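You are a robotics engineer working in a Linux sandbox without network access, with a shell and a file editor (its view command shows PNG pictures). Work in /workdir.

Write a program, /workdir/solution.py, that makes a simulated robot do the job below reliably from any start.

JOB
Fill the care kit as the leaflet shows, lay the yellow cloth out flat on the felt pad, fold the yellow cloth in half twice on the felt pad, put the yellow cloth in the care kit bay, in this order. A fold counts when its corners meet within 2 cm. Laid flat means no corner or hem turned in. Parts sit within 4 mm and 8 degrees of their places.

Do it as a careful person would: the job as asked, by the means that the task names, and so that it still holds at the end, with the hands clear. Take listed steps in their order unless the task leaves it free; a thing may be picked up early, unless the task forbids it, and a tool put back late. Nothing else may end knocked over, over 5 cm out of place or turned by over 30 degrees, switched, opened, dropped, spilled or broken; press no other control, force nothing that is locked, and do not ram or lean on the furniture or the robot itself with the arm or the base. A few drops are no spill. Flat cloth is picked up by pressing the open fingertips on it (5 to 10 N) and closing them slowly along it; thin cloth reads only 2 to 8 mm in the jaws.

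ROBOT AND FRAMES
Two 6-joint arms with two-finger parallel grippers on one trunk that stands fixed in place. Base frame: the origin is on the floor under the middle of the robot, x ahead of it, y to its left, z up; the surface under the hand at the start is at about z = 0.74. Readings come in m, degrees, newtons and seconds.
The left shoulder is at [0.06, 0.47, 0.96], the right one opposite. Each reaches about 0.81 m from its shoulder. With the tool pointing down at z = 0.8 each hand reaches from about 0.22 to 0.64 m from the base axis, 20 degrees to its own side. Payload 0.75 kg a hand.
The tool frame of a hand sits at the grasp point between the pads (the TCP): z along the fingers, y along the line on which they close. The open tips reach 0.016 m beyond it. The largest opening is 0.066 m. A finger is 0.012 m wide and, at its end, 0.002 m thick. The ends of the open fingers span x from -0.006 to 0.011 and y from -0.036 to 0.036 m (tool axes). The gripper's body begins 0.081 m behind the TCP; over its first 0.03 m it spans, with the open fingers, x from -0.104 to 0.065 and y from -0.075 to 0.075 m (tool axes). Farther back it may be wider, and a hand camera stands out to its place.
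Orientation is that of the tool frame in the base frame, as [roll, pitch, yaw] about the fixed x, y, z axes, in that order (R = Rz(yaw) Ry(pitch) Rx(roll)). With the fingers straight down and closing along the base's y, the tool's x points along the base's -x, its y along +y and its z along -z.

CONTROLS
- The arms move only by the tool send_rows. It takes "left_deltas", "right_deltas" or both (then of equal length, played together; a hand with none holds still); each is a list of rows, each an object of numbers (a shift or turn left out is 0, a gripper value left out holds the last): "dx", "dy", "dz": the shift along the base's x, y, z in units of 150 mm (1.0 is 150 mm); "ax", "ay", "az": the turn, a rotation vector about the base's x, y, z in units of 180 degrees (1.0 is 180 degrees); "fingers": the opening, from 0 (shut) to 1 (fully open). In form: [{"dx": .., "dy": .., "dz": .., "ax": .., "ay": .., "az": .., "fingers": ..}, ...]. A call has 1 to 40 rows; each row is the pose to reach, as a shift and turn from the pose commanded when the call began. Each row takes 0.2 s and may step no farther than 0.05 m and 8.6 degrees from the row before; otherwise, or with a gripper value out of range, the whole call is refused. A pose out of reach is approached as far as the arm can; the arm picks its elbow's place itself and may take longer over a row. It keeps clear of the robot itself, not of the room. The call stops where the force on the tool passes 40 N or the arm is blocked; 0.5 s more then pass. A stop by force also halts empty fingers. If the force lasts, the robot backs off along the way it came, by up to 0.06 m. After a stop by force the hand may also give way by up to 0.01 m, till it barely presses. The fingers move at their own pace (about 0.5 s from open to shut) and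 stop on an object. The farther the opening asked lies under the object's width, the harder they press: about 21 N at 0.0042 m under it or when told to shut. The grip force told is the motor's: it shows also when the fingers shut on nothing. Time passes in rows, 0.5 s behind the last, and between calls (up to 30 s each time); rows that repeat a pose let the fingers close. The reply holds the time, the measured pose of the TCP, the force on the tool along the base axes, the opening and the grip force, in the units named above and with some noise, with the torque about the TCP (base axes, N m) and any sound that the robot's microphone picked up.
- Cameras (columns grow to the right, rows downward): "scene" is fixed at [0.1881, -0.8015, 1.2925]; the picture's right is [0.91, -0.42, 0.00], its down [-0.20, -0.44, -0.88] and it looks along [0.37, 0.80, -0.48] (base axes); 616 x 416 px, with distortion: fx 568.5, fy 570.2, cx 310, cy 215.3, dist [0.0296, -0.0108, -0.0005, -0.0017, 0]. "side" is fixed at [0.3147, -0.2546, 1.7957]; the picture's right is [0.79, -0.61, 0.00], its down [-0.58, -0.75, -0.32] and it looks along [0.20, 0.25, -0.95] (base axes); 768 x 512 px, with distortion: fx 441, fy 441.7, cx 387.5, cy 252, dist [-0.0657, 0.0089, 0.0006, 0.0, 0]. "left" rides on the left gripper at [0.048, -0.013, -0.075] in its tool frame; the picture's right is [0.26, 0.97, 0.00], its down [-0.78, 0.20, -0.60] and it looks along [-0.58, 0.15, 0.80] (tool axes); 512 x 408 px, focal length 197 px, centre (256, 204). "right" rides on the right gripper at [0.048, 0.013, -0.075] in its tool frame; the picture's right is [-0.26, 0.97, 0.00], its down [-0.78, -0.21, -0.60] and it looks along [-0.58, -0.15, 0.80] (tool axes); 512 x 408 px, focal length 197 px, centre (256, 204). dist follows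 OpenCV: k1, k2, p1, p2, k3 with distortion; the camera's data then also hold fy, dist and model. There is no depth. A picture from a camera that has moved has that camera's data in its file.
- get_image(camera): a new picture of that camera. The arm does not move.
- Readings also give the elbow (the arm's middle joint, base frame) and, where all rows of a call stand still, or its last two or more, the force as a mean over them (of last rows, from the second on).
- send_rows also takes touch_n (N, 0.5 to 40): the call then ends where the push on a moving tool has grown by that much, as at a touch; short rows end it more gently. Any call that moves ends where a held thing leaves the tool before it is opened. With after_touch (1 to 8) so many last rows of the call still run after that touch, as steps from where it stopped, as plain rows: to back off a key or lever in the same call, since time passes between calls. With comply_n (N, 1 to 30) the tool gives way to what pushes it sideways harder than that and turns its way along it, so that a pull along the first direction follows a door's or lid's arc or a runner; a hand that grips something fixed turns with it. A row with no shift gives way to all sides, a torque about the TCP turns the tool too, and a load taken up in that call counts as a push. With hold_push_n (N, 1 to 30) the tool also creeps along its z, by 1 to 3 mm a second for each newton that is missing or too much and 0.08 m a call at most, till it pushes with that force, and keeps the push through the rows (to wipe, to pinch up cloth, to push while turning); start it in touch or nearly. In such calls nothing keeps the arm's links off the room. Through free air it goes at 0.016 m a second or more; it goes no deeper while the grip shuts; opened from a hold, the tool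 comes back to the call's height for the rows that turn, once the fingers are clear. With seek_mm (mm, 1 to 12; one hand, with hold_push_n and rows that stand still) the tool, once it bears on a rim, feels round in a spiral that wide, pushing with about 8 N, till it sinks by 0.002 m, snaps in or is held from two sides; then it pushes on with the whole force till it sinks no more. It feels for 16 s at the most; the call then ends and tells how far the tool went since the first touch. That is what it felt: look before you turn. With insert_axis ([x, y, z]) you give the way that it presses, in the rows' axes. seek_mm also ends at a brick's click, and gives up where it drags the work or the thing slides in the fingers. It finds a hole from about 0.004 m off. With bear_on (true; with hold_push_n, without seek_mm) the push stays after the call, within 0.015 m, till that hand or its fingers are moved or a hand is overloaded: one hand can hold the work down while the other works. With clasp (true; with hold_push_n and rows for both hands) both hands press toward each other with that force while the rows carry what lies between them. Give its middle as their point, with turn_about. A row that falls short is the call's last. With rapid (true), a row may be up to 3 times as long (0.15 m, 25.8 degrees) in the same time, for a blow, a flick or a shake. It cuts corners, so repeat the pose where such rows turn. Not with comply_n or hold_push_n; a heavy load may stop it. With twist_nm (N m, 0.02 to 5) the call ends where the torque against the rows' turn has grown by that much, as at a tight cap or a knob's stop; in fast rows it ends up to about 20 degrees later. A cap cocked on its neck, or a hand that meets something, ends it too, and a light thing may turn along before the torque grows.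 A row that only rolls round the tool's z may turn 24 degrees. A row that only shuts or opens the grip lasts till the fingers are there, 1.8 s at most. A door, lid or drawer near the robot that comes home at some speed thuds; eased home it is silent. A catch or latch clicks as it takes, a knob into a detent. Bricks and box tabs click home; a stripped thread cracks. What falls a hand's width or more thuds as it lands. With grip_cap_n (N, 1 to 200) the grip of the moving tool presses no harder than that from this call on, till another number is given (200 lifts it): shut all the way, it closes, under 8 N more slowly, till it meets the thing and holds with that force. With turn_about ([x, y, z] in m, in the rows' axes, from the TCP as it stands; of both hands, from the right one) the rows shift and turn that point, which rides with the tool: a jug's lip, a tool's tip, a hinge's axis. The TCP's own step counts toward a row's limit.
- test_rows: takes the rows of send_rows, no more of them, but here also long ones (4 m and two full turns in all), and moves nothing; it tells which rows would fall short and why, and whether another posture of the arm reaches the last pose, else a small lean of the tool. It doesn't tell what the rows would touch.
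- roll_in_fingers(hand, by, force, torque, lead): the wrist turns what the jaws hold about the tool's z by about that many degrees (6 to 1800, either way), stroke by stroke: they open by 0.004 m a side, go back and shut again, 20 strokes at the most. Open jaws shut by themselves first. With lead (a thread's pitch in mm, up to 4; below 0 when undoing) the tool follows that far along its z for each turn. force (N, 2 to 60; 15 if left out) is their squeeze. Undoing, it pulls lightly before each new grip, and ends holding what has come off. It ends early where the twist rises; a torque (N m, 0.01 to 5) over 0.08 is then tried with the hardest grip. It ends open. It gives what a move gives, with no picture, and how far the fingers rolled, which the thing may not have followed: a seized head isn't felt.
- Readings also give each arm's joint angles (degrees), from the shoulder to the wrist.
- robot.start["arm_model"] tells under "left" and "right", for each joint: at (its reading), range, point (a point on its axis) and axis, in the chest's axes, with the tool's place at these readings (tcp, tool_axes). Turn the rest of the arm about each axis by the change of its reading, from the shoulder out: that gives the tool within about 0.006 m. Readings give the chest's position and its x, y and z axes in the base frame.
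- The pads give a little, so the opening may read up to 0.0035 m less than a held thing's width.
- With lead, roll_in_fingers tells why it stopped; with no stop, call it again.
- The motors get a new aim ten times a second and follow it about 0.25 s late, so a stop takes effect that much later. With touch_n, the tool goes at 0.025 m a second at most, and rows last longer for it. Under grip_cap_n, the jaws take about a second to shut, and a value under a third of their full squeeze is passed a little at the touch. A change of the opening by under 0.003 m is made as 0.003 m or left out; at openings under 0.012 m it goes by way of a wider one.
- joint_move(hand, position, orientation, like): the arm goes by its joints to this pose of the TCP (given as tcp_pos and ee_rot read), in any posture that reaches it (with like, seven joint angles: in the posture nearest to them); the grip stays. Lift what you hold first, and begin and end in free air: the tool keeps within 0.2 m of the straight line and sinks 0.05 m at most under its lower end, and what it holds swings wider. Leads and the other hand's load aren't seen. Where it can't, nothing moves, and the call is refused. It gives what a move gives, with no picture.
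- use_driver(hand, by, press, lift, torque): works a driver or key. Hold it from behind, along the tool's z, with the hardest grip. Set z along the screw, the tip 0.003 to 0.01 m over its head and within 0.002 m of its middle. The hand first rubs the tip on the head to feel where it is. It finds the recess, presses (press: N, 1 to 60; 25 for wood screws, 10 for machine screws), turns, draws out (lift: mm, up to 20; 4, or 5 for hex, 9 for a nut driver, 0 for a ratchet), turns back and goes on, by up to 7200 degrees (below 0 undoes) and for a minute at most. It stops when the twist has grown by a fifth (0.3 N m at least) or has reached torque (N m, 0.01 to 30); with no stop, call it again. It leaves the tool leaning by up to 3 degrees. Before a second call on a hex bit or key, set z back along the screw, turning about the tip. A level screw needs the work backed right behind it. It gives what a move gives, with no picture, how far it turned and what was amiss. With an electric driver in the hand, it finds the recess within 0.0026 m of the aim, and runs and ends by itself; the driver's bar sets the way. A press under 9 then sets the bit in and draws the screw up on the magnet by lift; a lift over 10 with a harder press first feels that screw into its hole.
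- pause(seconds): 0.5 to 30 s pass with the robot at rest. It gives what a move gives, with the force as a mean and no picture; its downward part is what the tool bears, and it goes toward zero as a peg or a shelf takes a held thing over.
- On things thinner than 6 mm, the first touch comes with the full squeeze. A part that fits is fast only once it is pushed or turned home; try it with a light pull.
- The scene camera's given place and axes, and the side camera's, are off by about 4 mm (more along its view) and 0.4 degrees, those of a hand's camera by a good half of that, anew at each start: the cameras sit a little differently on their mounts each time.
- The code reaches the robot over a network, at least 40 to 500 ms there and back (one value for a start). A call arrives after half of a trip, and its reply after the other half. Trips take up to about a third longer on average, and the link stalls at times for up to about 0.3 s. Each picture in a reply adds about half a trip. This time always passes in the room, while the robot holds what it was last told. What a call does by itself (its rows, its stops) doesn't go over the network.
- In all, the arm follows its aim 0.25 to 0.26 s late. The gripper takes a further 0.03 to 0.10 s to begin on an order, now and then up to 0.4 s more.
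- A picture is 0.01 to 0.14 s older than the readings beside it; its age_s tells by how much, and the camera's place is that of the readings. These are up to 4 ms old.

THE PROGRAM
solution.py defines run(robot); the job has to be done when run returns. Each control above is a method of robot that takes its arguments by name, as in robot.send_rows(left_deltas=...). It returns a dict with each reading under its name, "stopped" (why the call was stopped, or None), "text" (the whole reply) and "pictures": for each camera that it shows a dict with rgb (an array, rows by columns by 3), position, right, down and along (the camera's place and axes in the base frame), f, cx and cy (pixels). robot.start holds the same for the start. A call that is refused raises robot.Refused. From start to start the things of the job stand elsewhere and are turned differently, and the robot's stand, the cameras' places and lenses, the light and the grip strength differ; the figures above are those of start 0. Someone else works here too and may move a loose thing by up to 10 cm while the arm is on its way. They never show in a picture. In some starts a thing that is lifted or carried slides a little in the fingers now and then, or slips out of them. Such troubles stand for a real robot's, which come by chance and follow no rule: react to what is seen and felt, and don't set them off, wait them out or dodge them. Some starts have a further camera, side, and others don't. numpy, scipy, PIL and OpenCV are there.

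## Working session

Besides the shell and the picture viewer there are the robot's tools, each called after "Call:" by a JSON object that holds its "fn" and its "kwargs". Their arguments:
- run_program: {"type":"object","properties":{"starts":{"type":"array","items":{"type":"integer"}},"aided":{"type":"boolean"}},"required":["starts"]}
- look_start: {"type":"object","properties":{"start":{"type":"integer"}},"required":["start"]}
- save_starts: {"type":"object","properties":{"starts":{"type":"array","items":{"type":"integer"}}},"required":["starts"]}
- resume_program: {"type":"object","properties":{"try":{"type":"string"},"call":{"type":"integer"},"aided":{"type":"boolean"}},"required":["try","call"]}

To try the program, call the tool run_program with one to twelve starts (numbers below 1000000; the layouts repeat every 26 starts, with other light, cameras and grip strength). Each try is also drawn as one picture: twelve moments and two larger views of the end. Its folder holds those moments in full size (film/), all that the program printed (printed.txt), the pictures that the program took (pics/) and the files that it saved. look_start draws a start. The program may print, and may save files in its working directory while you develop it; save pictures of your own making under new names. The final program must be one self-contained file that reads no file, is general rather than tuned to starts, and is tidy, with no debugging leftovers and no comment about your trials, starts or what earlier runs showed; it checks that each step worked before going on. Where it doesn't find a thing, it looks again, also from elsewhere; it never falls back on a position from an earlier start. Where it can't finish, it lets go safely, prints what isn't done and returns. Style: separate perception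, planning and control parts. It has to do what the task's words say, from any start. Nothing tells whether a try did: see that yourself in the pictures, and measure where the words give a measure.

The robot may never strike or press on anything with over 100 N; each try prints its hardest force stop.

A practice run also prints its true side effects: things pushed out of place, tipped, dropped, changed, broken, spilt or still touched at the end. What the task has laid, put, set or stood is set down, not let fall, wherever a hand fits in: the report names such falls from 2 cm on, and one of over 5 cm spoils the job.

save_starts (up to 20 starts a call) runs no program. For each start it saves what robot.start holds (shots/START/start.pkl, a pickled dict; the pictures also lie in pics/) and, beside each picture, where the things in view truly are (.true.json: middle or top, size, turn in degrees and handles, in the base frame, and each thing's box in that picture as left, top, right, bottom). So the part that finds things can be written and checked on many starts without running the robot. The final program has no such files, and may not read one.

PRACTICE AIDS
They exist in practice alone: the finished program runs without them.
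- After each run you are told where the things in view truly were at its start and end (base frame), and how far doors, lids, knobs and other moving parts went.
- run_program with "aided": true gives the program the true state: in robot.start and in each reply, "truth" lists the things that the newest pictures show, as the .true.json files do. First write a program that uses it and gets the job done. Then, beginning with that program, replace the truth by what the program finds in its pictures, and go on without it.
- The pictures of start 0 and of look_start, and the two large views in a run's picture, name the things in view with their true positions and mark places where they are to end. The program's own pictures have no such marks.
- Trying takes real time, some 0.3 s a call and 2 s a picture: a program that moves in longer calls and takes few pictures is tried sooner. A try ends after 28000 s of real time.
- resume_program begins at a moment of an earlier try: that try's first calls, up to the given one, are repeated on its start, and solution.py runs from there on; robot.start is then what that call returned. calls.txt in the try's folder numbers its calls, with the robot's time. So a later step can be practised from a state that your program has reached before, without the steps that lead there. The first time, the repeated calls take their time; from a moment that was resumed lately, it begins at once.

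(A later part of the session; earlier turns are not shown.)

```bash
cd /workdir/dev; cat src/c_sight.py; cat build.py; cat hooks.txt
```

```text
# ======================================================================================
# Perception: the cloth's silhouette and its corners
# ======================================================================================

CELL = 0.001
CELLS = np.stack(np.meshgrid(np.arange(0.12, 0.80, CELL), np.arange(-0.45, 0.72, CELL), [TABLE]), -1)[:, :, 0]


def bearing(vector):
    return np.arctan2(vector[1], vector[0])


def fit_line(points):
    """A point of the line through points, its direction from the first to the last, and their largest distance from it."""
    middle = points.mean(0)
    along = np.linalg.svd(points - middle, full_matrices=False)[2][0]
    along *= np.sign(along @ (points[-1] - points[0]))
    return middle, along, np.abs(np.cross(points - middle, along)[:, 2]).max()


@dataclass
class Corner:
    """A corner of the silhouette, with the directions and straight lengths of the two edges that leave it.

    Its flaw is under 1 where it looks like a corner of the cloth that lies open."""

    point: np.ndarray
    edges: np.ndarray
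    lengths: np.ndarray
    angle: float
    flaw: float

    @staticmethod
    def straight(point, inward, flaw=np.inf):
        """A point of an edge, taken as a corner."""
        return Corner(point, np.array([inward, inward]), np.zeros(2), np.pi, flaw)

    @property
    def inward(self):
        return unit(self.edges.sum(0))


class Cloth:
    """The largest yellow patch in some views, as it lies on the table. `cut` marks where its outline is out of sight."""

    def __init__(self, views, scene):
        cells = scene.ground(CELLS) + UP * 0.002
        total, weight = 0, 1e-6
        for view in views:
            tray = np.zeros_like(view.clear)
            view.paint(tray, scene.things["tray"].pose.apply(TRAY.corners), 1, margin=1)
            yellow = np.where(tray > 0, view.yellowness(np.inf) - 0.28, view.yellowness(150) - 0.22)
            trust = np.minimum(cv2.distanceTransform(view.clear.astype(np.uint8), cv2.DIST_L2, 3) / 20, 1) ** 2
            laid = sample(np.dstack([yellow, trust]), view.project(cells))
            total, weight = total + laid[..., 0] * laid[..., 1], weight + laid[..., 1]
        self.unseen = ndimage.binary_dilation(weight < 1e-3, iterations=3)
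        patch = cv2.morphologyEx((total / weight > 0.001).astype(np.uint8), cv2.MORPH_OPEN, np.ones((3, 3)))
        contours = cv2.findContours(patch, cv2.RETR_EXTERNAL, cv2.CHAIN_APPROX_NONE)[0]
        contour = max(contours, key=cv2.contourArea, default=np.zeros((1, 1, 2), np.int32))
        self.area = (cv2.contourArea(contour) + len(contour) / 2) * CELL ** 2
        self.patch = cv2.drawContours(np.zeros_like(patch), [contour], 0, 1, -1)
        self.found, self.corners = self.area > 0.03 ** 2, []
        if self.found:
            self.middle = cells[self.patch > 0].mean(0)
            self._trace(contour[::-1, 0])
            self.corners = [corner for corner in map(self._corner, self._bends()) if corner]

    def _trace(self, contour):
        """The outline, anticlockwise, in steps of one cell."""
        points = ndimage.gaussian_filter1d(CELLS[contour[:, 1], contour[:, 0]], 1.2, axis=0, mode="wrap")
        way = np.r_[0, np.cumsum(np.linalg.norm(np.diff(points, axis=0), axis=1))]
        steps = np.arange(0, way[-1], CELL)
        self.outline = np.stack([np.interp(steps, way, values) for values in points.T], -1)
        self.cut = np.interp(steps, way, self.unseen[contour[:, 1], contour[:, 0]]) > 0

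    def _bends(self):
        before, after = self.outline - np.roll(self.outline, 14, 0), np.roll(self.outline, -14, 0) - self.outline
        turn = np.arctan2(np.cross(before, after)[:, 2], (before * after).sum(1))
        return np.flatnonzero((turn > 35 * DEG) & (turn == ndimage.maximum_filter1d(turn, 31, mode="wrap")))

    def _corner(self, index):
        arms = [(index + way * np.arange(300)) % len(self.outline) for way in (1, -1)]
        if any(self.cut[arm[:20]].any() for arm in arms):
            return None
        middles, edges, wobbles = map(np.array, zip(*[fit_line(self.outline[arm[6:30]]) for arm in arms]))
        angle = np.arccos(np.clip(edges[0] @ edges[1], -1, 1))
        meeting = middles[0] + edges[0] * np.linalg.lstsq((edges * [[1], [-1]]).T, middles[1] - middles[0], rcond=None)[0][0]
        tip = self.outline[index]
        blunt = np.linalg.norm(self.outline - meeting, axis=1).min()
        lengths = []
        for arm, middle, edge in zip(arms, middles, edges):
            offsets = self.outline[arm[6:]] - middle
            astray = (np.abs(np.cross(offsets, edge)[:, 2]) > 0.003 + 0.12 * np.abs(offsets @ edge)) | self.cut[arm[6:]]
            lengths.append((6 + np.argmax(np.r_[astray, True])) * CELL)
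        flaw = max(abs(angle - np.pi / 2) / (18 * DEG), blunt / 0.005, wobbles.max() / 0.0022)
        return Corner(meeting if blunt < 0.004 else tip, edges, np.array(lengths), angle, flaw)

    def covers(self, point, within):
        """Whether the cloth lies near a point, as far as that can be seen."""
        near = np.linalg.norm((CELLS - point)[..., :2], axis=-1) < within
        return bool(self.patch[near].any() or self.unseen[near].any())

    def depth(self, spot):
        """How far back along its x the outline lies from a pose; infinite where that isn't seen."""
        points = spot.local(self.outline[~self.cut]) if self.found else np.zeros((0, 3))
        return -min(points[np.abs(points[:, 1]) < 0.004, 0], default=-np.inf)

    def corner_near(self, point, within):
        """The least flawed corner near a point, or None."""
        near = [corner for corner in self.corners if np.hypot(*(corner.point - point)[:2]) < within]
        return min(near, key=lambda corner: corner.flaw + np.hypot(*(corner.point - point)[:2]) / within, default=None)

    def tip(self, direction):
        """What sticks out farthest in a direction, as a corner."""
        point = self.outline[np.argmax(np.where(self.cut, -np.inf, self.outline @ direction))]
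        return self.corner_near(point, 0.02) or Corner.straight(point, -direction)

    def inside(self, point, distance):
        """The middle of the cloth at a distance from a point of its outline, as a corner that faces that point."""
        cells = CELLS[self.patch > 0]
        ring = cells[np.abs(np.hypot(*(cells - point).T[:2]) - distance) < 0.005]
        inward = unit((ring.mean(0) - point) * [1, 1, 0])
        return Corner.straight(point + inward * distance, inward)

    def squared(self, corner, frame):
        """Where two edges along a frame's axes meet, going by their parts beyond a corner's tip, which may be curled."""
        points, meeting = frame.local(self.outline[~self.cut]), frame.local(corner.point)
        offsets = np.abs(points - meeting)
        for across, along in ((0, 1), (1, 0)):
            edge = (np.abs(offsets[:, along] - 0.043) < 0.018) & (offsets[:, across] < 0.024)
            if edge.sum() > 10:
                meeting[across] = np.median(points[edge, across])
        return frame.apply(meeting)

    def box(self):
        """The least rectangle round it: the pose of its middle, turned by 45 degrees at most, and its sides."""
        centre, _, angle = cv2.minAreaRect(self.outline[:, :2].astype(np.float32))
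        pose = upright(*centre, self.middle[2], wrap(angle * DEG, np.pi / 2))
        return pose, np.ptp(pose.local(self.outline), axis=0)[:2]

    def quadrangle(self):
        """Its near right, far right, far left and near left corner."""
        return [self.tip(heading_vector(self.box()[0].yaw + turn * DEG)) for turn in (-135, -45, 45, 135)]

    def rectangle(self):
        """The points of its quadrangle, squared."""
        return [self.squared(corner, self.box()[0]) for corner in self.quadrangle()]

    def worst_corner(self):
        """The corner of its quadrangle that lies farthest from its place, and that place, going by the other three.

        The axes of that pose run along the hems, outward."""
        corners = self.quadrangle()
        points = np.array([corner.point for corner in corners])
        hems = np.linalg.norm(points - np.roll(points, 1, 0), axis=1)
        diagonals = np.linalg.norm(points - np.roll(points, 2, 0), axis=1)
        faults = np.abs(hems - 0.276) + np.abs(np.roll(hems, -1) - 0.276) + np.abs(diagonals - 0.39)
        worst = np.argmax(faults + [0.012 * min(corner.flaw, 2.5) for corner in corners])
        _, before, opposite, after = np.roll(points, -worst, 0)
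        yaw = bearing(unit(before - opposite) + unit(after - opposite)) - np.pi / 4
        return corners[worst], upright(*(opposite + rot_z(yaw) @ [0.277, 0.277, 0]), yaw)

    def nearest(self, point):
        return self.outline[np.argmin(np.linalg.norm(self.outline - point, axis=1))]

    def beyond(self, pose, half):
        """How far it sticks out of a rectangle."""
        return (np.abs(pose.local(self.outline)[:, :2]) - half).max()

    def is_flat(self, share, hem, flaw):
        """Whether it covers a share of its full area, with no hem shorter and no corner more flawed than given."""
        corners = self.quadrangle()
        return self.area > share * CLOTH_SIDE ** 2 and all(
            corner.flaw <= flaw and np.linalg.norm(corner.point - last.point) > hem for corner, last in zip(corners, np.roll(corners, 1)))

    def folds(self):
        """How often it is neatly folded in half, the first crease lying across; None if it lies otherwise."""
        corners, sides = self.quadrangle(), self.box()[1] / CLOTH_SIDE
        area = self.area / CLOTH_SIDE ** 2
        LOG("shape", round(area, 3), (sides * 280).round(), [round(1000 * np.linalg.norm(a.point - b.point)) for a, b in zip(corners, corners[1:] + corners)], round(area / sides.prod(), 2), [round(float(corner.flaw), 1) for corner in corners], [TRUE(corner.point) and TRUE(corner.point)[:2] for corner in corners], REL())
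        if self.is_flat(0.93, 0.258, 1.6) or self.is_flat(0.965, 0.258, 2.1):
            return 0
        for folds, nominal in ((1, [0.5, 1]), (2, [0.5, 0.5])):
            if np.abs(sides - nominal).max() < 0.075 and area > 0.83 * sides.prod():
                return folds
        return None

    def agrees(self, earlier, point, layers=1):
        """Whether what is seen of the outline around a point lies where it lay. A thick pile looks larger from close by."""
        seen = self.outline[~self.cut & (np.hypot(*(self.outline - point).T[:2]) < 0.14)][::4] if self.found else []
        return len(seen) > 10 and np.percentile(cdist(seen, earlier.outline[::4]).min(1), 70) < 0.008 + 0.005 * layers


def REL():
    pass


def table_edge(view):
    """How near to the robot the table is seen to reach."""
    bare = sample((view.likelihood("table") > 10) * view.clear, view.project(CELLS))
    wide = np.flatnonzero((bare > 0.5).sum(0) * CELL > 0.2)
    return CELLS[0, wide[0], 0] if len(wide) else np.inf
"""usage: build.py [dev main file]  -> dev/lib.py (always) and solution.py"""
import glob,sys
src=''.join(open(f).read() for f in sorted(glob.glob('/workdir/dev/src/[a-z]_*.py')))
open('/workdir/dev/lib.py','w').write(src)
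if len(sys.argv)>1:
    open('/workdir/solution.py','w').write(src if sys.argv[1]=='final' else open('/workdir/dev/'+sys.argv[1]).read())

import traceback,time,os
"""recording wrapper round the robot (development only)"""
import pickle,time,numpy as np
class Rec:
    def __init__(s,robot):
        s._r=robot; s.Refused=robot.Refused; s.start=robot.start; s.log=[]; s.n=0; s.truth={}; s.last={k:v for k,v in robot.start.items() if k!='pictures'}; s.t0=time.time(); s.tag=''
        s._t(robot.start)
    def _t(s,r):
        for t in r.get('truth') or []: s.truth[t['name']]=t
    def __getattr__(s,name):
        f=getattr(s._r,name)
        def g(**kw):
            s.n+=1; r=f(**kw); s._t(r)
            if name=='get_image':
                c=kw['camera']; s.log.append(dict(cam=c,pic=r['pictures'][c],read=s.last,truth=dict(s.truth),tag=s.tag,n=s.n))
            else: s.last={k:v for k,v in r.items() if k not in('pictures','truth')}
            return r
        return g
    def done(s,**extra):
        pickle.dump(dict(start=s.start,log=s.log,**extra),open('log.pkl','wb')); print('real',round(time.time()-s.t0),'sim',s.last['clock'],'calls',s.n,'pics',len(s.log))
START=int(os.getcwd().split('start')[-1]) if 'start' in os.getcwd() else -1
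STATE={}
def truth():
    r=STATE['r']; t=r.truth.get('yellow cloth')
    return t
def corners(): return np.array(truth()['own_corners'])
def SHOW(c,views,size=300,half=.21):
    r=STATE['r']; v=views[-1]
    m=c.middle if c.found else v.on_level(np.array([256,115.]),FELT)
    g=np.stack(np.meshgrid(np.linspace(m[1]+half,m[1]-half,size),np.linspace(m[0]+half,m[0]-half,size)),-1)[...,::-1]; g=np.dstack([g,np.full((size,size),FELT)])
    im=np.clip(sample(v.rgb,v.project(g))*.85,0,255).astype(np.uint8).copy()
    px=lambda p:tuple(np.round([(m[1]+half-p[1])/2/half*(size-1),(m[0]+half-p[0])/2/half*(size-1)]).astype(int).tolist())
    if c.found:
        for p in c.outline[c.cut][::4]: cv2.circle(im,px(p),0,(255,0,255),-1)
        for k in c.corners:
            if k.flaw<2.5: cv2.putText(im,f'{k.flaw:.1f}',px(k.point-k.inward*.02+[-.005,.015,0]),0,.4,(0,255,0) if k.flaw<1 else (255,255,255),1)
    t=truth()
    if t:
        for k in corners(): cv2.circle(im,px(k),2,(255,0,0),-1)
    cv2.putText(im,f"{r.n} {r.tag} {c.area/.0784:.2f} {t and t['lies_open']}",(2,12),0,.42,(255,60,60),1)
    cv2.imwrite(f'show_{r.n:04d}.png',im[...,::-1])
SHOW=SHOW
def TRUE(p):
    if not truth(): return None
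    d=p-corners(); d=d[np.argmin(np.linalg.norm(d,axis=1))]; return (d*1000).round().astype(int).tolist()
TRUE=TRUE
def wrapped(cls,name):
    f=getattr(cls,name)
    def g(s,*a,**k):
        r=STATE['r']; r.tag=name; LOG(f'[{r.n}] t={r.last["clock"]:.0f} {name}'); return f(s,*a,**k)
    setattr(cls,name,g)
for n in 'mend lower_hem take_lowest take_apex take_neighbour lay_flat slide fold_once fold_again put_down stow'.split():
    if hasattr(ClothWork,n): wrapped(ClothWork,n)
def spread(groups=None):
    K=corners(); D=cdist(K,K); return np.sort(D[np.triu_indices(4,1)]*1000).round().astype(int).tolist()
def rel():
    K=corners(); return ((K-K[0])*1000).round().astype(int).tolist(), round(float(K[0,2]),3), spread()
REL=lambda: truth() and (truth()["lies_open"],*rel()[::2])
def close(J,W,r,tag,at,d=.2):
    r.tag=tag; W.view(J.left,np.array(at),d)
class TimeUp(Exception): pass
def late(extra=0):
    if time.time()-STATE['r'].t0>STATE.get('real',1500)+extra: LOG('TIME',REL()); raise TimeUp()
_step=ClothWork.step
def step(s):
    late(0 if s.stage is None else STATE.get('grace',100)); _step(s)
    if s.stowed: LOG('DONE',s.job.clock,REL())
ClothWork.step=step
_lay=ClothWork.lay
def lay(s,*a):
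    late(); return _lay(s,*a)
ClothWork.lay=lay
def snap():
    r=STATE['r']; t=r.tag; r.tag='snap'; r.get_image(camera='scene'); r.tag=t
    if truth(): LOG('  snap',[(tip_of(a.pose)*1000).round().tolist() for a in STATE['J'].arms],(corners()*1000).round().astype(int).tolist(),r.last['left_finger_gap'],r.last['right_finger_gap'])
SNAP=snap
_st=Pinches.stretch
def _stretch(s,*a):
    v=_st(s,*a); LOG('  span',round(v,3)); return v
Pinches.stretch=_stretch
def in_tray(name):
    r=STATE['r']; t=r.truth.get(name); T=r.truth.get('care kit tray')
    if not t or not T: return None
    p=[p for p in PARTS if p.name==name][0]; d=upright(*T['centre'][:2],TABLE,(T['yaw']+90)*DEG).local([*t['centre'][:2],t['foot_top_z'][0]])-p.seat.p
    return (d*1000).round().astype(int).tolist(),t['tilt'],round(float(wrap((t['yaw']-T['yaw']-90)*DEG-p.turn,p.symmetry)/DEG)) if p.symmetry else 0
PEEK=lambda arm,part: LOG('  true',in_tray(part.name))
def parts_report(): LOG('PARTS',[in_tray(p.name) for p in PARTS])
_at=KitWork.attempt
def _attempt(s,action,*a):
    r=STATE['r']; r.tag=a[0].name if a else action.__name__
    late(100)
    LOG(f'[{r.n}] t={r.last["clock"]:.0f} {r.tag}'); _at(s,action,*a)
KitWork.attempt=_attempt
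def pic(arm):
    r=STATE['r']; t=r.tag; r.tag='snap'; r.get_image(camera=arm.hand); r.tag=t
    if truth(): LOG('  pic',(tip_of(arm.pose)*1000).round().tolist(),(corners()*1000).round().astype(int).tolist(),arm.gap)
PIC=pic

STATE['real']=2900; STATE['grace']=350
_run=run; _ji=Job.__init__; _fill=KitWork.fill
def _init(s,robot): _ji(s,robot); STATE['J']=s
Job.__init__=_init
def _f(s): _fill(s); parts_report(); LOG('FILLED',s.job.clock,[p.name for p in s.missing])
KitWork.fill=_f
def run(robot):
    r=STATE['r']=Rec(robot)
    try: _run(r)
    except TimeUp: print('time up')
    except Exception: print(traceback.format_exc()[-500:])
    r.get_image(camera='scene'); parts_report(); r.done()
```

```bash
cd /workdir/dev; sed -n 255,360p <(cat src/d_zcloth.py src/e_zcloth.py); cat src/f_job.py
```

```text
def apex(cloth, lane, held, arm, scene):
    """The most promising corner that points along a lane, far from a held point."""
    def cost(corner):
        distance = np.linalg.norm(corner.point - held)
        return max(corner.flaw, 0.8) - min(corner.lengths.min(), 0.08) / 0.06 + max(0, abs(distance - 0.22) - 0.04) / 0.04

    options = [corner for corner in cloth.corners if corner.flaw < 2.6 and np.linalg.norm(corner.point - held) > 0.15
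               and lane.local(corner.point)[0] > 0.1 and corner.inward @ lane.R[:, 0] < -0.3 and pinch_cost(arm, corner, scene) < 25]
    return min(options, key=cost, default=cloth.tip(lane.R[:, 0]))


def neighbour(cloth, held, arm, scene):
    """The open corner from which a whole hem runs straight to a held one, with the cloth on its right; or None."""
    options = [corner for corner in cloth.corners
               if corner.flaw < 1.5 and 0.21 < np.linalg.norm(corner.point - held) < 0.265 and corner.lengths[1] > 0.09
               and abs(wrap(bearing(held - corner.point) - bearing(corner.inward) - 41 * DEG)) < 15 * DEG and pinch_cost(arm, corner, scene) < 25]
    return min(options, key=lambda corner: corner.flaw, default=None)


def hem_end(cloth, lane, arm, scene):
    """The tip in reach that is nearest to the end of a hem laid down along the left of a lane."""
    tips = [cloth.tip(heading_vector(lane.yaw + turn * DEG)) for turn in (135, 180, 210, 240)]
    return next((tip for tip in tips if pinch_cost(arm, tip, scene) < 25), tips[0])


def hems_beside(corner):
    """Points of the hems beside a corner that lies open. A pinch there leaves no crease in the corner itself."""
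    hems = []
    for edge, other, length in zip(corner.edges, corner.edges[::-1], corner.lengths):
        along = min(length - 0.027, 0.06)
        if corner.flaw < 1.2 and along > 0.03:
            inward = unit(other - edge * (other @ edge))
            hems.append(Corner.straight(corner.point + edge * along, inward, corner.flaw + (0.06 - along) / 0.03))
    return hems


def first_pinch(cloth, arm, scene, attempt):
    """Where to take up a heap: at best a hem near a corner that lies open, else any corner or edge. Later attempts vary."""
    options = [(3 + min(corner.flaw, 3), corner) for corner in cloth.corners]
    options += [(7, cloth.tip(heading_vector(turn * DEG))) for turn in range(0, 360, 45)]
    options += [(hem.flaw, hem) for corner in cloth.corners for hem in hems_beside(corner)]
    costs = [cost + RANDOM.uniform(0, attempt - 1) + pinch_cost(arm, corner, scene) / 8 for cost, corner in options]
    return options[np.argmin(costs)][1]


def end_pinch(cloth, tip, arm, scene):
    """Where to take a trailed cloth near its tip: by a hem, else well inside, else at the tip; None if out of reach."""
    hems = sorted(hems_beside(tip), key=lambda hem: hem.flaw + pinch_cost(arm, hem, scene) / 8)
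    return next((hold for hold in (*hems, cloth.inside(tip.point, 0.05), tip) if pinch_cost(arm, hold, scene) < 25), None)


def hem_spots(cloth, scene, inset=0.028):
    """Where the right and the left hand scoop up the near hem."""
    right, _, _, left = cloth.rectangle()
    along = unit((left - right) * [1, 1, 0])
    inward = np.cross(along, UP)
    spots = [nip(scene.ground(point + inward * BITES[1]), bearing(inward)) for point in (right + along * inset, left - along * inset)]
    return [spot.shifted(inward * (BITES[1] - cloth.depth(spot))) for spot in spots]


def arch(strip, scene, inset=0.046):
    """Where to scoop up the left end of a strip, the stops that turn it over onto the right end, and where that spot lands."""
    near_goal, far_goal, far, near = strip.rectangle()
    way = unit((near_goal - near) * [1, 1, 0])
    start = nip(scene.ground(near + unit(far - near) * inset + way * BITES[2]), bearing(way))
    end = nip(scene.ground(near_goal + unit(far_goal - near_goal) * (inset + 0.001) - way * (BITES[2] + 0.003)), bearing(way))
    return start, [nip(start.p + (end.p - start.p) * done + UP * height, start.yaw, dip * DEG) for done, height, dip in ARCH], end


def open_side(packet, scene):
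    """Where to scoop up all four layers: slantwise toward their corners, so that these aren't drawn apart."""
    near, far = packet.rectangle()[:2]
    inward = heading_vector(bearing(far - near) + np.pi / 2 + SLANTWISE)
    return nip(scene.ground((near + far) / 2 + unit(far - near) * 0.012 + inward * BITES[4]), bearing(inward))


def into_bay(start, bay, kin):
    """The stops that draw the folded cloth from a spot by its open side over the rim of the bay, as far as an arm reaches."""
    ahead = [stop for stop in INTO_BAY if stop[1] < max(0, bay.local(start.p)[1] - 0.01)]
    short = 1.2 * overreach(kin, bay.apply(ahead[-1][:3]))
    stops = [nip([x, max(y, ahead[-1][1] + short), z], np.pi / 2 + SLANTWISE, dip * DEG) for x, y, z, dip in ahead]
    return [start.raised(0.028)] + [bay @ stop for stop in stops]


# ======================================================================================
# Control: hands that pinch the cloth, carry it and slide it
# ======================================================================================


class Pinches:
    """The hands that hold the cloth, each with its rotation relative to the cloth at its pinch."""

    HOVER = 0.07

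    def __init__(self, scene, travel):
        self.scene, self.travel, self.grips = scene, travel, {}

    @property
    def obstacles(self):
        return self.scene.others("pad")

    def standing(self):
        return {arm: (arm.posture[None], np.zeros(1)) for arm in self.grips}

    def choose(self, strokes, options, *arguments):
        """For each arm a posture, and the poses of its tool along a stroke, clear of a hand that holds the cloth already."""


# ======================================================================================
# The job: getting about, and the survey
# ======================================================================================


class Job:
    """The two arms and the scene, shared by the work on the parts and on the cloth."""

    def __init__(self, robot):
        self.link = Link(robot)
        self.calibration = Calibration(("left", "right"), Scene.LANDMARKS)
        self.left, self.right = self.arms = [Arm(self.link, hand, self.calibration) for hand in ("left", "right")]
        self.scene = Scene(self.link, self.calibration)
        self.parked = set()

    @property
    def clock(self):
        return self.link.readings["clock"]

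    def other(self, arm):
        return self.left if arm is self.right else self.right

    def obstacles(self, arm):
        return self.scene.others() + [Limb(self.other(arm))]

    def travel(self, arm, posture, gap=None):
        """Swings an arm to a posture, and sets its opening. The other one makes way if it has to, and can.

        A waist that has turned inward lags by its backlash till it is eased."""
        other = self.other(arm)
        if other.gap > 0.02 and clearance(arm.kin, np.linspace(arm.posture, posture, 12)[3:], OPENING, [Limb(other)]).min() < 0.01:
            self.park(other)
        self.parked.discard(arm)
        inward = posture[0] > arm.posture[0] + 2 * DEG
        for stop in route(arm.kin, arm.posture, posture, self.obstacles(arm), arm.held):
            arm.swing(stop)
        if inward or (gap is not None and abs(gap - arm.gap) > 0.0015):
            arm.grip(gap)

    def park(self, arm):
        if arm not in self.parked:
            pose = Pose(tool_rotation(0, 15 * DEG), np.array([0.38, arm.kin.shoulder[1], 1.0]))
            for stop in route(arm.kin, arm.posture, arm.posture_for(pose, Kinematics.EASY), self.obstacles(arm), arm.held):
                arm.swing(stop)
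            self.parked.add(arm)

    def look_at(self, arm, target, distance, turn=0, lean=5, alone=True):
        if alone:
            self.park(self.other(arm))
        posture = viewpoint(arm, np.array(target), distance, turn * DEG, lean * DEG, self.obstacles(arm))
        if posture is None:
            raise Mishap("there is no place to look from")
        self.travel(arm, posture, None if arm.held else OPENING)
        return self.look(arm)

    def look(self, arm):
        """A view past what the hand holds."""
        view = self.scene.look(arm)
        for part in arm.load:
            view.paint(view.clear, part.pose.apply(part.shape.corners), 0, margin=4)
        return view

    def find_landmark(self, name, arm, targets):
        for turn, target in itertools.product((0, 40), targets):
            if self.scene.find_landmark(name, arm, self.look_at(arm, [*target, TABLE], 0.38, turn)):
                return self.scene.things[name].pose.p
        raise Mishap(f"the {name} is not found")

    def find_tray(self):
        """Makes sure of the tray's place, and looks for it if it is no longer there."""
        known = self.scene.things.get("tray")
        if not known or not self.look_at(self.right, known.pose.p, 0.34).registered["tray"]:
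            targets = [known.pose.p[:2]] if known else []
            tray = self.find_landmark("tray", self.right, targets + [(0.53, -0.08), (0.5, 0.1), (0.55, -0.3)])
            self.look_at(self.right, tray, 0.28, 60, 0)
        return self.scene.things["tray"].pose.p

    def survey(self):
        for _ in range(2):
            with suppress(Mishap):
                return self.find_fixtures()
        self.find_fixtures()

    def find_fixtures(self):
        """Finds the tray, the pad and the leaflet, and calibrates each arm by views of them from unlike postures."""
        self.find_tray()
        for arm, *view in ((self.right, 0.30, -50, 20), (self.right, 0.33, 0, 40), (self.left, 0.32, 0, 15), (self.left, 0.30, -40, 35)):
            if self.look_at(arm, self.scene.things["tray"].pose.p, *view).registered["tray"] is False:
                self.find_tray()
        y = self.scene.things["tray"].pose.p[1]
        pad = self.find_landmark("pad", self.left, [(0.55, y + 0.32), (0.55, 0.4), (0.5, 0.15)])
        views = [self.look_at(self.left, pad, *view) for view in ((0.30, 60, 0), (0.30, -60, 10), (0.33, 20, 30))]
        self.scene.find("leaflet", views + [self.look_at(self.right, [0.66, pad[1] - 0.3, TABLE], 0.33, 10, 20)])


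# ======================================================================================
# The job: the parts
# ======================================================================================


class KitWork:
    """Brings the parts into their pockets, by one step at a time that the state of things asks for."""

    PATIENCE = 1200     # seconds

    def __init__(self, job):
        self.job, self.scene, self.arms = job, job.scene, job.arms
        self.unsure = True              # whether things may have moved since they were looked for
        self.misses = Counter()         # how often a part couldn't be taken where it was seen
        self.strays = set()             # the parts that have been taken from where they were put out
        self.pulled = np.zeros(3)       # how far the tray has been drawn in
        self.grasp = self.nominal = self.relay = None
        self.deliveries = 0

    @property
    def tray(self):
        return self.scene.things["tray"].pose

    @property
    def missing(self):
        return [part for part in PARTS if part.name not in self.scene.riders]

    @property
    def loose(self):
        return self.scene.others("tray", *self.scene.riders)

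    @property
    def holder(self):
        return next((arm for arm in self.arms if arm.held), None)

    def fill(self):
        """Takes the parts in the leaflet's order. One that can't be brought in is tried again after the others."""
        deadline = self.job.clock + self.PATIENCE
        for _ in range(3):
            for part in self.missing:
                for turn in range(24):
                    if part not in self.missing or ((turn > 14 or self.job.clock > deadline) and not self.holder):
                        break
                    self.attempt(self.step, part)
                if self.holder:
                    raise Mishap(f"the {part.name} can't be put down")
            for _ in range(3):
                if np.linalg.norm(self.pulled) > 0.04:
                    self.attempt(self.push_tray_back)
            self.attempt(self.inspect)
            if not self.missing:
                break

    def attempt(self, action, *arguments):
        try:
            action(*arguments)
        except Mishap as mishap:
            LOG("MISHAP", mishap)
            self.unsure = True
            for arm in self.arms:
                if arm.lost:
                    arm.held = None
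                    LOG("  lost at", arm.pose.p.round(3))
                with suppress(Mishap):
                    if lowest(arm.pose, arm.held) < CLEAR_HEIGHT - 0.01:
                        arm.rise()

    def step(self, part):
        if self.unsure:
            self.look_around(part)
        elif self.holder:
            self.deliver(part)
        elif part.name not in self.scene.things:
            self.misses[part.name] += 1
            raise Mishap(f"the {part.name} is not found")
        elif (shift := plan_tray_shift(self.arms, self.missing, self.tray, self.loose)).any():
            self.shift_tray(shift)
        else:
            self.pick(part)

    # ---- looking

    def look_around(self, wanted):
        """Finds the tray and the loose things anew. A wanted part that isn't where the parts were put out is sought all over."""
        job, scene = self.job, self.scene
        x, y, _ = job.find_tray()
        views = [job.look_at(job.right, [x + ahead, y + aside, TABLE], 0.30, turn)
                 for ahead, aside, turn in ((-0.07, -0.2, 0), (0.1, -0.15, 50), (0.15, -0.22, 0), (0.18, -0.04, 0))]
        parts = [part for part in self.missing if not (self.holder and part is wanted)]
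        for part in parts:
            scene.things.pop(part.name, None)
        tidy = [part for part in parts if part.name not in self.strays and self.misses[part.name] % 3 < 2]
        sticks = [part for part in tidy if part.swatch]
        if scene.find("stick block", views) and sticks:
            block = scene.things["stick block"].middle
            scene.find_sticks(sticks, [job.look_at(job.right, block, 0.2, 0, 0), job.look_at(job.right, block, 0.2, 70, 0)])
        scene.find_apart([part.name for part in tidy if not part.swatch], views)
        for part in parts:
            if part.name not in scene.things:
                scene.find(part.name, views, fallen=True)
        for arm, ahead, aside in ((job.right, 0, 0), (job.right, -0.2, -0.05), (job.right, -0.05, -0.38), (job.right, 0.2, 0),
                                  (job.left, -0.1, 0.2), (job.left, 0.1, 0.3)):
            if wanted in parts and wanted.name not in scene.things:
                scene.find(wanted.name, [job.look_at(arm, [x + ahead, y + aside, TABLE], 0.28, turn) for turn in (0, 50)], fallen=True)
        self.unsure = False

    def look_down(self, arm):
        """Makes sure, before a hand goes down, that the things in sight have not been moved."""
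        view = self.job.look(arm)
        names = [name for name, thing in self.scene.things.items()
                 if name not in ("pad", "leaflet") and self.scene.from_tray(thing.middle) > 0]
        moved = [name for name in names if self.scene.misses(view, name)] + ["tray"] * (view.registered["tray"] is False)
        if moved:
            raise Mishap(f"the {moved[0]} is no longer where it was")

    def inspect(self):
        """Looks, from two sides if need be, whether the parts stand in their pockets. One that doesn't is missing again."""
        self.job.find_tray()
        doubtful = list(self.scene.riders)
        for turn in (0, 50):
            if doubtful:
                view = self.job.look_at(self.job.right, self.tray.apply([0.09, 0, TRAY_HEIGHT]), 0.22, turn, 15)
                doubtful = [name for name in doubtful if not self.scene.stands(name, view)]
        for name in doubtful:
            LOG("  NOT SEATED", name)
            del self.scene.riders[name]
            self.strays.add(name)

    def check_hold(self, arm, afresh=False):
        if arm.lost:
            raise Mishap("the part has slipped out of the fingers")
        arm.held = self.scene.fit_held(arm, self.scene.look(arm), afresh)

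    # ---- carrying

    def approach(self, arm, pose, near, gap=None):
        self.job.park(self.job.other(arm))
        self.job.travel(arm, arm.posture_for(aloft(arm, pose), near), gap)
        self.look_down(arm)

    def pick(self, part):
        planned = self.scene.things[part.name].pose
        plan = plan_carry(self.arms, part, planned, self.tray @ part.seat, self.scene.others(part.name))
        if plan is None:
            self.misses[part.name] += 1
            raise Mishap(f"no way is found to take the {part.name} to its pocket")
        (grasp, self.relay), self.deliveries = plan, 0
        LOG("pick", part.name, grasp.arm.hand, *grasp.hold[1:], round(grasp.cost, 1), self.relay and self.relay.p.round(2))
        arm, self.grasp, self.nominal = grasp.arm, grasp, grasp.tool.inverse() @ planned
        hover = hover_pose(arm.kin, grasp, self.scene.others())
        self.approach(arm, hover, grasp.posture, grasp.gap)
        arm.glide(hover)
        if not self.scene.refine(part.name, self.scene.look(arm)):
            self.misses[part.name] += 1
            raise Mishap(f"the {part.name} is no longer where it was")
        tool = self.scene.things[part.name].pose @ self.nominal.inverse()
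        arm.glide(tool.raised(0.02), tool, pace=0.015)
        arm.settle(tool, PADS, tolerance=0.0008, tries=2)
        arm.grip(0)
        LOG(f"  gripped {arm.gap * 1000:.1f} of {grasp.width * 1000:.1f}")
        if abs(arm.gap - grasp.width + 0.0015) > 0.003:
            arm.grip(grasp.gap)
            raise Mishap(f"the {part.name} is not in the fingers")
        turn, shift = tool.step_to(arm.pose).reshape(2, 3) @ tool.R
        arm.held = Thing(part.shape, Pose(rot_exp(turn * [1, 1, 0]), shift * [1, 0, 1]).inverse() @ self.nominal)
        del self.scene.things[part.name]
        self.strays.add(part.name)
        arm.rise()
        self.check_hold(arm, afresh=True)

    def deliver(self, part):
        """Puts the held part in its pocket; else, or if that has failed before, it is stood on the table."""
        things, self.deliveries = self.scene.others(), self.deliveries + 1
        if self.relay:
            place = self.deliveries == 1 and plan_place(self.grasp, part, [self.relay], things, PICK_SPARE)
        elif place := self.deliveries < 3 and plan_place(self.grasp, part, [self.tray @ part.seat], things, PLACE_SPARE):
            return self.insert(part, place)
        place = place or plan_place(self.grasp, part, free_spots([self.holder], part, things, 6), things, PICK_SPARE)
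        if not place:
            raise Mishap(f"there is no room to put the {part.name} down")
        self.stand(part, place)

    def stand(self, part, grasp):
        arm, spot = grasp.arm, grasp.tool @ self.nominal
        LOG("  stand", spot.p.round(3))
        self.approach(arm, spot @ arm.held.pose.inverse(), grasp.posture)
        self.check_hold(arm)
        tool = spot @ arm.held.pose.inverse()
        arm.glide(tool.raised(0.02), tool.raised(0.008))
        arm.glide(tool.raised(-0.002), pace=0.004)
        self.let_go(arm, grasp)
        self.scene.put(part.name, spot)

    def let_go(self, arm, grasp):
        if arm.lost:
            raise Mishap("the part has slipped out of the fingers")
        arm.grip(grasp.gap)
        arm.held = None
        arm.rise()

    def insert(self, part, grasp):
        """Feels for the pocket by light touches round where it is seen, and lowers the part to its floor."""
        arm, depth = grasp.arm, TRAY_HEIGHT - part.pocket.bottom
        seat = self.tray.inverse() @ grasp.tool @ self.nominal

        def tool(height, aside=0.0):
            return (self.tray @ seat).shifted(UP * (depth + height) + aside) @ arm.held.pose.inverse()

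        def sunk():
            return TABLE + TRAY_HEIGHT - arm.load[0].pose.p[2]

        self.approach(arm, tool(0), grasp.posture)
        self.check_hold(arm)
        for touches in (range(4), range(4, 10), range(10, 16)):
            arm.glide(tool(0.02))
            self.check_hold(arm)
            for touch in touches:
                aside = 0.0008 * np.sqrt(touch) * heading_vector(2.4 * touch)
                arm.glide(tool(0.004, aside), pace=0.01)
                arm.settle(tool(0.003, aside), arm.held.pose.p)
                before = self.foot(arm, seat); touch or PEEK(arm, part)
                arm.glide(tool(-0.005, aside), pace=0.004)
                LOG("  touch", touch, before[:2], self.foot(arm, seat)[:2], round(sunk() * 1000, 1))
                if sunk() > 0.002:
                    arm.glide(tool(-depth - 0.0005), pace=0.004)
                    LOG("  floor", self.foot(arm, seat))
                if sunk() > max(0.006, depth - 0.006) or arm.lost:
                    return self.leave_in_tray(part, grasp, seat)
        raise Mishap(f"the {part.name} doesn't go into its pocket")

    def leave_in_tray(self, part, grasp, seat):
        self.job.calibration.loosen("tray", [0.2 * DEG, 0.0007, 0.0007])
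        grasp.arm.grip(grasp.gap)
        grasp.arm.held = None
        grasp.arm.rise()
        self.scene.riders[part.name] = seat
        if not self.scene.stands(part.name, self.scene.look(grasp.arm)):
            self.inspect()

    def foot(self, arm, seat):
        return ((self.tray.local((arm.pose @ arm.held.pose).p) - seat.p) * 1000).round(1)

    # ---- sliding the tray

    def push_tray_back(self):
        self.job.find_tray()
        shift = unit(self.pulled) * 0.015 - self.pulled
        if tray_can_slide(self.tray, shift, self.loose):
            self.shift_tray(shift)

    def shift_tray(self, shift):
        """Takes the tray by its near wall, in line with its middle, and slides it."""
        before, things = self.tray, self.scene.others("tray", "pad")
        way = before.R.T @ shift
        wall = nip([-0.146, np.clip(-0.16 * way[1] / way[0], -0.055, 0.055), TRAY_HEIGHT / 2], 0)
        ends = [before @ wall, (before @ wall).shifted(shift)]
        options = [(cost, arm, posture) for arm in self.arms
                   for posture, cost in zip(*scoop_options(arm.kin, farthest(arm.kin, ends), things, 0, skews=[0]))]
        if not options:
            raise Mishap("the tray is out of reach")
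        _, arm, posture = min(options, key=lambda option: option[0])
        LOG("shift", shift.round(3), arm.hand, (posture / DEG).round())
        R = arm.kin.forward(posture).R
        self.approach(arm, Pose(R, ends[0].p - R @ TIPS), posture, 0.035)
        tool = Pose(R, (self.tray @ wall).p - R @ TIPS)
        arm.glide(tool.raised(0.025), tool, pace=0.015)
        arm.settle(tool, TIPS, tolerance=0.001, tries=2)
        try:
            arm.grip(0)
            LOG("  wall", arm.gap)
            if not 0.003 < arm.gap < 0.011:
                raise Mishap("the tray is not in the fingers")
            arm.glide(tool.shifted(shift), pace=0.006)
        finally:
            arm.grip(0.03)
        arm.rise()
        self.job.calibration.place("tray", before.shifted(shift))
        self.job.find_tray()
        self.pulled += self.tray.p - before.p
        LOG("  moved", ((self.tray.p - before.p) * 1000).round(), round((self.tray.yaw - before.yaw) / DEG, 1))


def PEEK(arm, part):
    pass
```

```bash
cd /workdir; for s in 191 185; do echo == $s; grep -v "choose\|^lane\|out of reach" runs/150_start$s/log.txt | awk '/FILLED/{f=1} f' | cut -c1-170 | head -60; done; for s in 187 188 194 190 184 182; do echo == $s; grep "below\|lower corn" runs/150_start$s/log.txt | cut -c1-150; done
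```

```text
== 191
FILLED 556.3 []
shape 0.205 [116. 191.] [87, 186, 73, 135] 0.72 [1.2, 2.1, 0.7, 2.6] [[-22, -15], [-7, 4], [3, 6], [-70, 3]] (0.2, [[0, 0, 0], [55, -70, 0], [-25, -19, 25], [107, 103, 4]
MISHAP the corner is no longer where it was
[337] t=572 put_down
shape 0.207 [117. 194.] [84, 186, 73, 137] 0.72 [1.0, 2.6, 0.7, 2.6] [[-22, -18], [-7, 4], [3, 7], [-70, 2]] (0.2, [[0, 0, 0], [55, -70, 0], [-25, -19, 25], [107, 103, 4]
  pinch left None [-7, 40, -4] [0.0, -1.0, 4.0] gap 0.0046
[347] t=590 take_lowest
  tip [ 0.3  -0.05 -0.  ] 1.5 None
   reg right pad r0 sup 0.44 n 37 chi 0.4
  tip [0.17 0.05 0.  ] inf ins...
[360] t=630 put_down
shape 0.172 [123. 156.] [48, 149, 93, 137] 0.7 [1.2, 0.5, 3.4, 1.1] [[-13, -17], [2, 4], [28, 62], [55, 42]] (0.18, [[0, 0, 0], [13, -60, 0], [13, 51, 34], [108, -32, 1]]
  pinch left None [-42, 4, -1] [2.0, 0.0, 5.0] gap 0.0041
[379] t=667 take_lowest
  tip [ 0.07 -0.05  0.  ] 2.8 None
  tip [ 0.12 -0.05  0.  ] 3.1 ins...
  pinch right None [-28, 23, -1] [2.0, 1.0, 5.0] gap 0.0035
[395] t=706 take_apex
  span 0.207
  apex [ 0.1   0.04 -0.  ] [0.12 0.06] 0.6 T
  pinch left 0.7 [25, -2, -16] [5.0, 2.0, 5.0] gap 0.0018
[415] t=756 take_neighbour
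  span 0.196
   reg right pad r0 sup 0.41 n 33 chi 1.4
  spread 0.28 False
   reg right tray r0 sup 0.76 n 91 chi 0.4
  pinch right None [-42, 6, -7] [14.0, -3.0, 6.0] gap 0.003
[436] t=810 lay_flat
  span 0.197
shape 0.646 [277. 257.] [272, 109, 271, 251] 0.71 [2.2, 1.6, 1.0, 0.9] [[7, 6], [62, -3], [4, 6], [3, 0]] (0.65, [[0, 0, 0], [-269, -12, 2], [-218, -263, -2], [-49, -100,
  pinch left None [-38, -1, -17] [-1.0, -0.0, 1.0] gap 0.0025
[460] t=872 take_lowest
  tip [ 0.04 -0.01  0.  ] 1.2 hem...
  pinch right None [-24, 19, -11] [1.0, -0.0, 1.0] gap 0.0023
[474] t=913 take_apex
  span 0.259
  apex [ 0.15 -0.01 -0.  ] [0.3  0.14] 0.5 T
  pinch left 0.5 [39, -6, -25] [-1.0, -1.0, 2.0] gap 0.0025
[494] t=960 take_neighbour
  span 0.178
   reg right pad r0 sup 0.74 n 65 chi 0.3
  spread 0.64 True
  pinch right 0.4 [-23, -14, -22] [-3.0, 2.0, 1.0] gap 0.0028
[514] t=1005 lay_flat
  span 0.205
shape 0.914 [282. 279.] [261, 259, 267, 267] 0.91 [0.2, 1.0, 1.0, 1.4] [[3, -1], [13, -2], [6, 6], [1, 2]] (0.91, [[0, 0, 0], [246, 53, 12], [224, 303, 3], [-35, 262, -2]
[529] t=1046 mend
[529] t=1046 slide
  slide [0.326 0.256 0.744] [-0.    0.04  0.  ] 10
  pic [327.0, 303.0, 742.0] [[225, 36, 754], [465, 74, 763], [457, 330, 753], [190, 299, 748]] 0.066
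shape 0.924 [273. 282.] [262, 258, 274, 270] 0.94 [0.3, 1.1, 1.0, 1.0] [[2, 0], [19, 4], [4, 5], [-2, 3]] (0.92, [[0, 0, 0], [241, 38, 9], [232, 294, -1], [-34, 264, -7]]
[540] t=1064 mend
[540] t=1064 slide
  slide [0.328 0.299 0.743] [-0.    0.04  0.  ] 8
  pic [329.0, 348.0, 742.0] [[211, 88, 753], [453, 108, 766], [459, 371, 753], [191, 352, 748]] 0.066
shape 0.933 [276. 282.] [258, 267, 274, 269] 0.94 [0.3, 0.9, 0.9, 1.0] [[1, -1], [17, 1], [4, 6], [-2, 2]] (0.93, [[0, 0, 0], [241, 21, 13], [247, 283, 0], [-21, 265, -6]
[550] t=1080 slide
  slide [0.328 0.345 0.743] [-0.001  0.107  0.   ] 5
  pic [329.0, 460.0, 741.0] [[201, 207, 754], [459, 216, 758], [460, 484, 752], [192, 470, 748]] 0.066
shape 0.953 [276. 282.] [270, 270, 271, 266] 0.96 [0.3, 1.1, 1.1, 1.2] [[1, 0], [13, 4], [3, 5], [1, 2]] (0.96, [[0, 0, 0], [258, 10, 4], [258, 279, -1], [-10, 263, -6]],
== 185
FILLED 872.8 []
shape 0.202 [115. 191.] [86, 139, 104, 135] 0.72 [1.2, 2.0, 2.0, 2.5] [[-17, -21], [-3, -4], [23, -62], [-64, -4]] (0.2, [[0, 0, 0], [55, -70, 0], [-25, -19, 25], [107, 1
  pinch left None [-48, -6, -12] [-1.0, 0.0, 3.0] gap 0.0054
[542] t=902 take_lowest
  tip [ 0.08 -0.01 -0.  ] 0.8 hem...
   reg right tray r0 sup 0.65 n 51 chi 0.6
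  pinch right None [-43, 20, -1] [3.0, 1.0, 4.0] gap 0.0027
[557] t=944 take_apex
  span 0.225
  apex [ 0.21  0.05 -0.  ] [0.21 0.29] 0.5 T
   reg left tray r0 sup 0.64 n 42 chi 0.2
  pinch left 0.2 [24, -1, -18] [2.0, 2.0, 3.0] gap 0.0027
[577] t=993 take_neighbour
  span 0.23
   reg right pad r0 sup 0.61 n 43 chi 0.5
  spread 0.51 False
  pinch right 2.3 [-33, -3, -1] [1.0, 1.0, 4.0] gap 0.0
  pinch right 2.1 [-36, 10, -1] [3.0, -2.0, 8.0] gap 0.0
  pinch right 2.1 [-36, 10, -1] [3.0, 4.0, 13.0] gap 0.0
MISHAP the cloth is not in the fingers
[613] t=1067 put_down
shape 0.673 [262. 280.] [266, 179, 257, 217] 0.72 [2.3, 0.7, 2.5, 4.4] [[-36, 9], [10, -7], [61, 5], [6, -7]] (0.67, [[0, 0, 0], [-13, 163, -11], [-157, 338, 4], [-185, 1
  pinch left 4.2 [3, -1, -12] [-1.0, 17.0, -1.0] gap 0.0035
[633] t=1105 take_lowest
  tip [ 0.06 -0.03 -0.  ] 2.5 ins...
   reg right tray r0 sup 0.76 n 99 chi 2.3
  pinch right None [13, -46, -9] [2.0, 3.0, 7.0] gap 0.0092
[647] t=1139 take_apex
  span 0.226
  apex [ 0.17 -0.05 -0.  ] [0.18 0.17] 0.5 T
  pinch left 0.4 [39, -13, -21] [-2.0, 0.0, 2.0] gap 0.003
[666] t=1185 take_neighbour
  span 0.15
   reg right pad r0 sup 0.73 n 61 chi 1.6
  spread 0.42 True
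   reg right tray r0 sup 0.79 n 85 chi 0.3
  pinch right 0.4 [-11, -17, -18] [-1.0, 4.0, 4.0] gap 0.0027
[686] t=1230 lay_flat
  span 0.212
shape 0.938 [284. 277.] [285, 230, 272, 274] 0.94 [0.2, 2.1, 0.5, 0.5] [[5, -3], [29, 16], [8, -1], [6, -4]] (0.94, [[0, 0, 0], [-266, 45, -7], [-317, -224, -4], [-56, -2
[701] t=1275 mend
[701] t=1275 slide
  slide [0.453 0.347 0.744] [0.   0.04 0.  ] -9
  pic [453.0, 392.0, 745.0] [[584, 386, 749], [317, 439, 742], [262, 174, 749], [525, 131, 769]] 0.0659
shape 0.966 [280. 279.] [277, 267, 274, 271] 0.97 [0.4, 0.7, 0.4, 0.6] [[4, -4], [14, -6], [8, -1], [6, -4]] (0.98, [[0, 0, 0], [-267, 52, -7], [-322, -213, 0], [-59, -25
[714] t=1294 slide
  slide [0.452 0.39  0.744] [0.    0.063 0.   ] -11
  pic [453.0, 457.0, 744.0] [[582, 448, 749], [317, 506, 742], [256, 242, 749], [521, 183, 744]] 0.0659
shape 0.972 [278. 281.] [273, 278, 273, 273] 0.98 [0.4, 0.6, 0.4, 0.4] [[4, -4], [5, -7], [9, -1], [7, -3]] (0.98, [[0, 0, 0], [-265, 58, -8], [-326, -206, -1], [-61, -26
[728] t=1315 slide
  slide [0.534 0.325 0.744] [0.136 0.009 0.   ] -13
  pic [679.0, 329.0, 745.0] [[718, 456, 751], [450, 499, 744], [398, 240, 752], [660, 189, 744]] 0.0659
shape 0.959 [283. 277.] [269, 278, 275, 269] 0.96 [0.5, 0.6, 0.3, 0.4] [[3, -7], [5, -7], [9, -1], [6, -3]] (0.97, [[0, 0, 0], [-268, 44, -7], [-320, -215, 1], [-58, -266
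[740] t=1334 fold_once
[740] t=1334 slide
  slide [0.467 0.318 0.745] [-0.15  -0.069 -0.   ] -11
  pic [333.0, 255.0, 742.0] [[583, 437, 750], [313, 447, 742], [298, 174, 746], [574, 177, 744]] 0.0659
shape 0.961 [281. 276.] [276, 263, 271, 275] 0.97 [0.3, 0.5, 0.4, 0.4] [[4, -3], [5, -5], [8, -2], [6, -3]] (0.97, [[0, 0, 0], [-269, 11, -9], [-285, -263, -4], [-9, -260
[751] t=1354 fold_once
  scoop right [1.5 1.5] [-5.2  4.9  5.9] gap 0.0
== 187
  below None
  below ([14.0, -112.0, -3.0], 0.9, [2, 0, -4], [2, -9, -4])
  below None
  below ([17.0, -108.0, -3.0], 0.9, [0, 0, -4], [5, -12, -4])
MISHAP the lower corners don't lie open
== 188
  below None
  below ([36.0, -156.0, -3.0], 1.4, [1, 0, -4], [-8, 8, -4])
  below None
  below ([48.0, -158.0, -3.0], 1.2, [5, -5, -4], [-7, -5, -4])
MISHAP the lower corners don't lie open
== 194
  below None
  below ([16.0, -148.0, -3.0], 1.4, [0, -10, -5], [-2, -8, -5])
  below None
  below ([20.0, -149.0, -3.0], 1.3, [0, -9, -4], [-2, -7, -4])
MISHAP the lower corners don't lie open
  below None
  below ([28.0, -185.0, -3.0], 1.3, [-8, -29, -13], [-9, -29, -13])
  below None
  below None
MISHAP the lower corners don't lie open
== 190
  below ([9.0, 122.0, -3.0], 0.3, [4, -3, -4], [6, -1, -4])
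  below ([26.0, -161.0, -3.0], 0.7, [5, -12, -4], [-3, 1, -4])
== 184
  below ([1.0, 126.0, -3.0], 0.3, [-1, 4, -4], [-1, 9, -4])
  below ([20.0, -152.0, -3.0], 0.9, [4, -8, -4], [-5, 2, -4])
== 182
  below ([29.0, 147.0, -3.0], 0.4, [-5, 2, -4], [-12, -4, -4])
  below ([11.0, -132.0, -3.0], 1.5, [-1, -2, -4], [-5, 1, -4])
```

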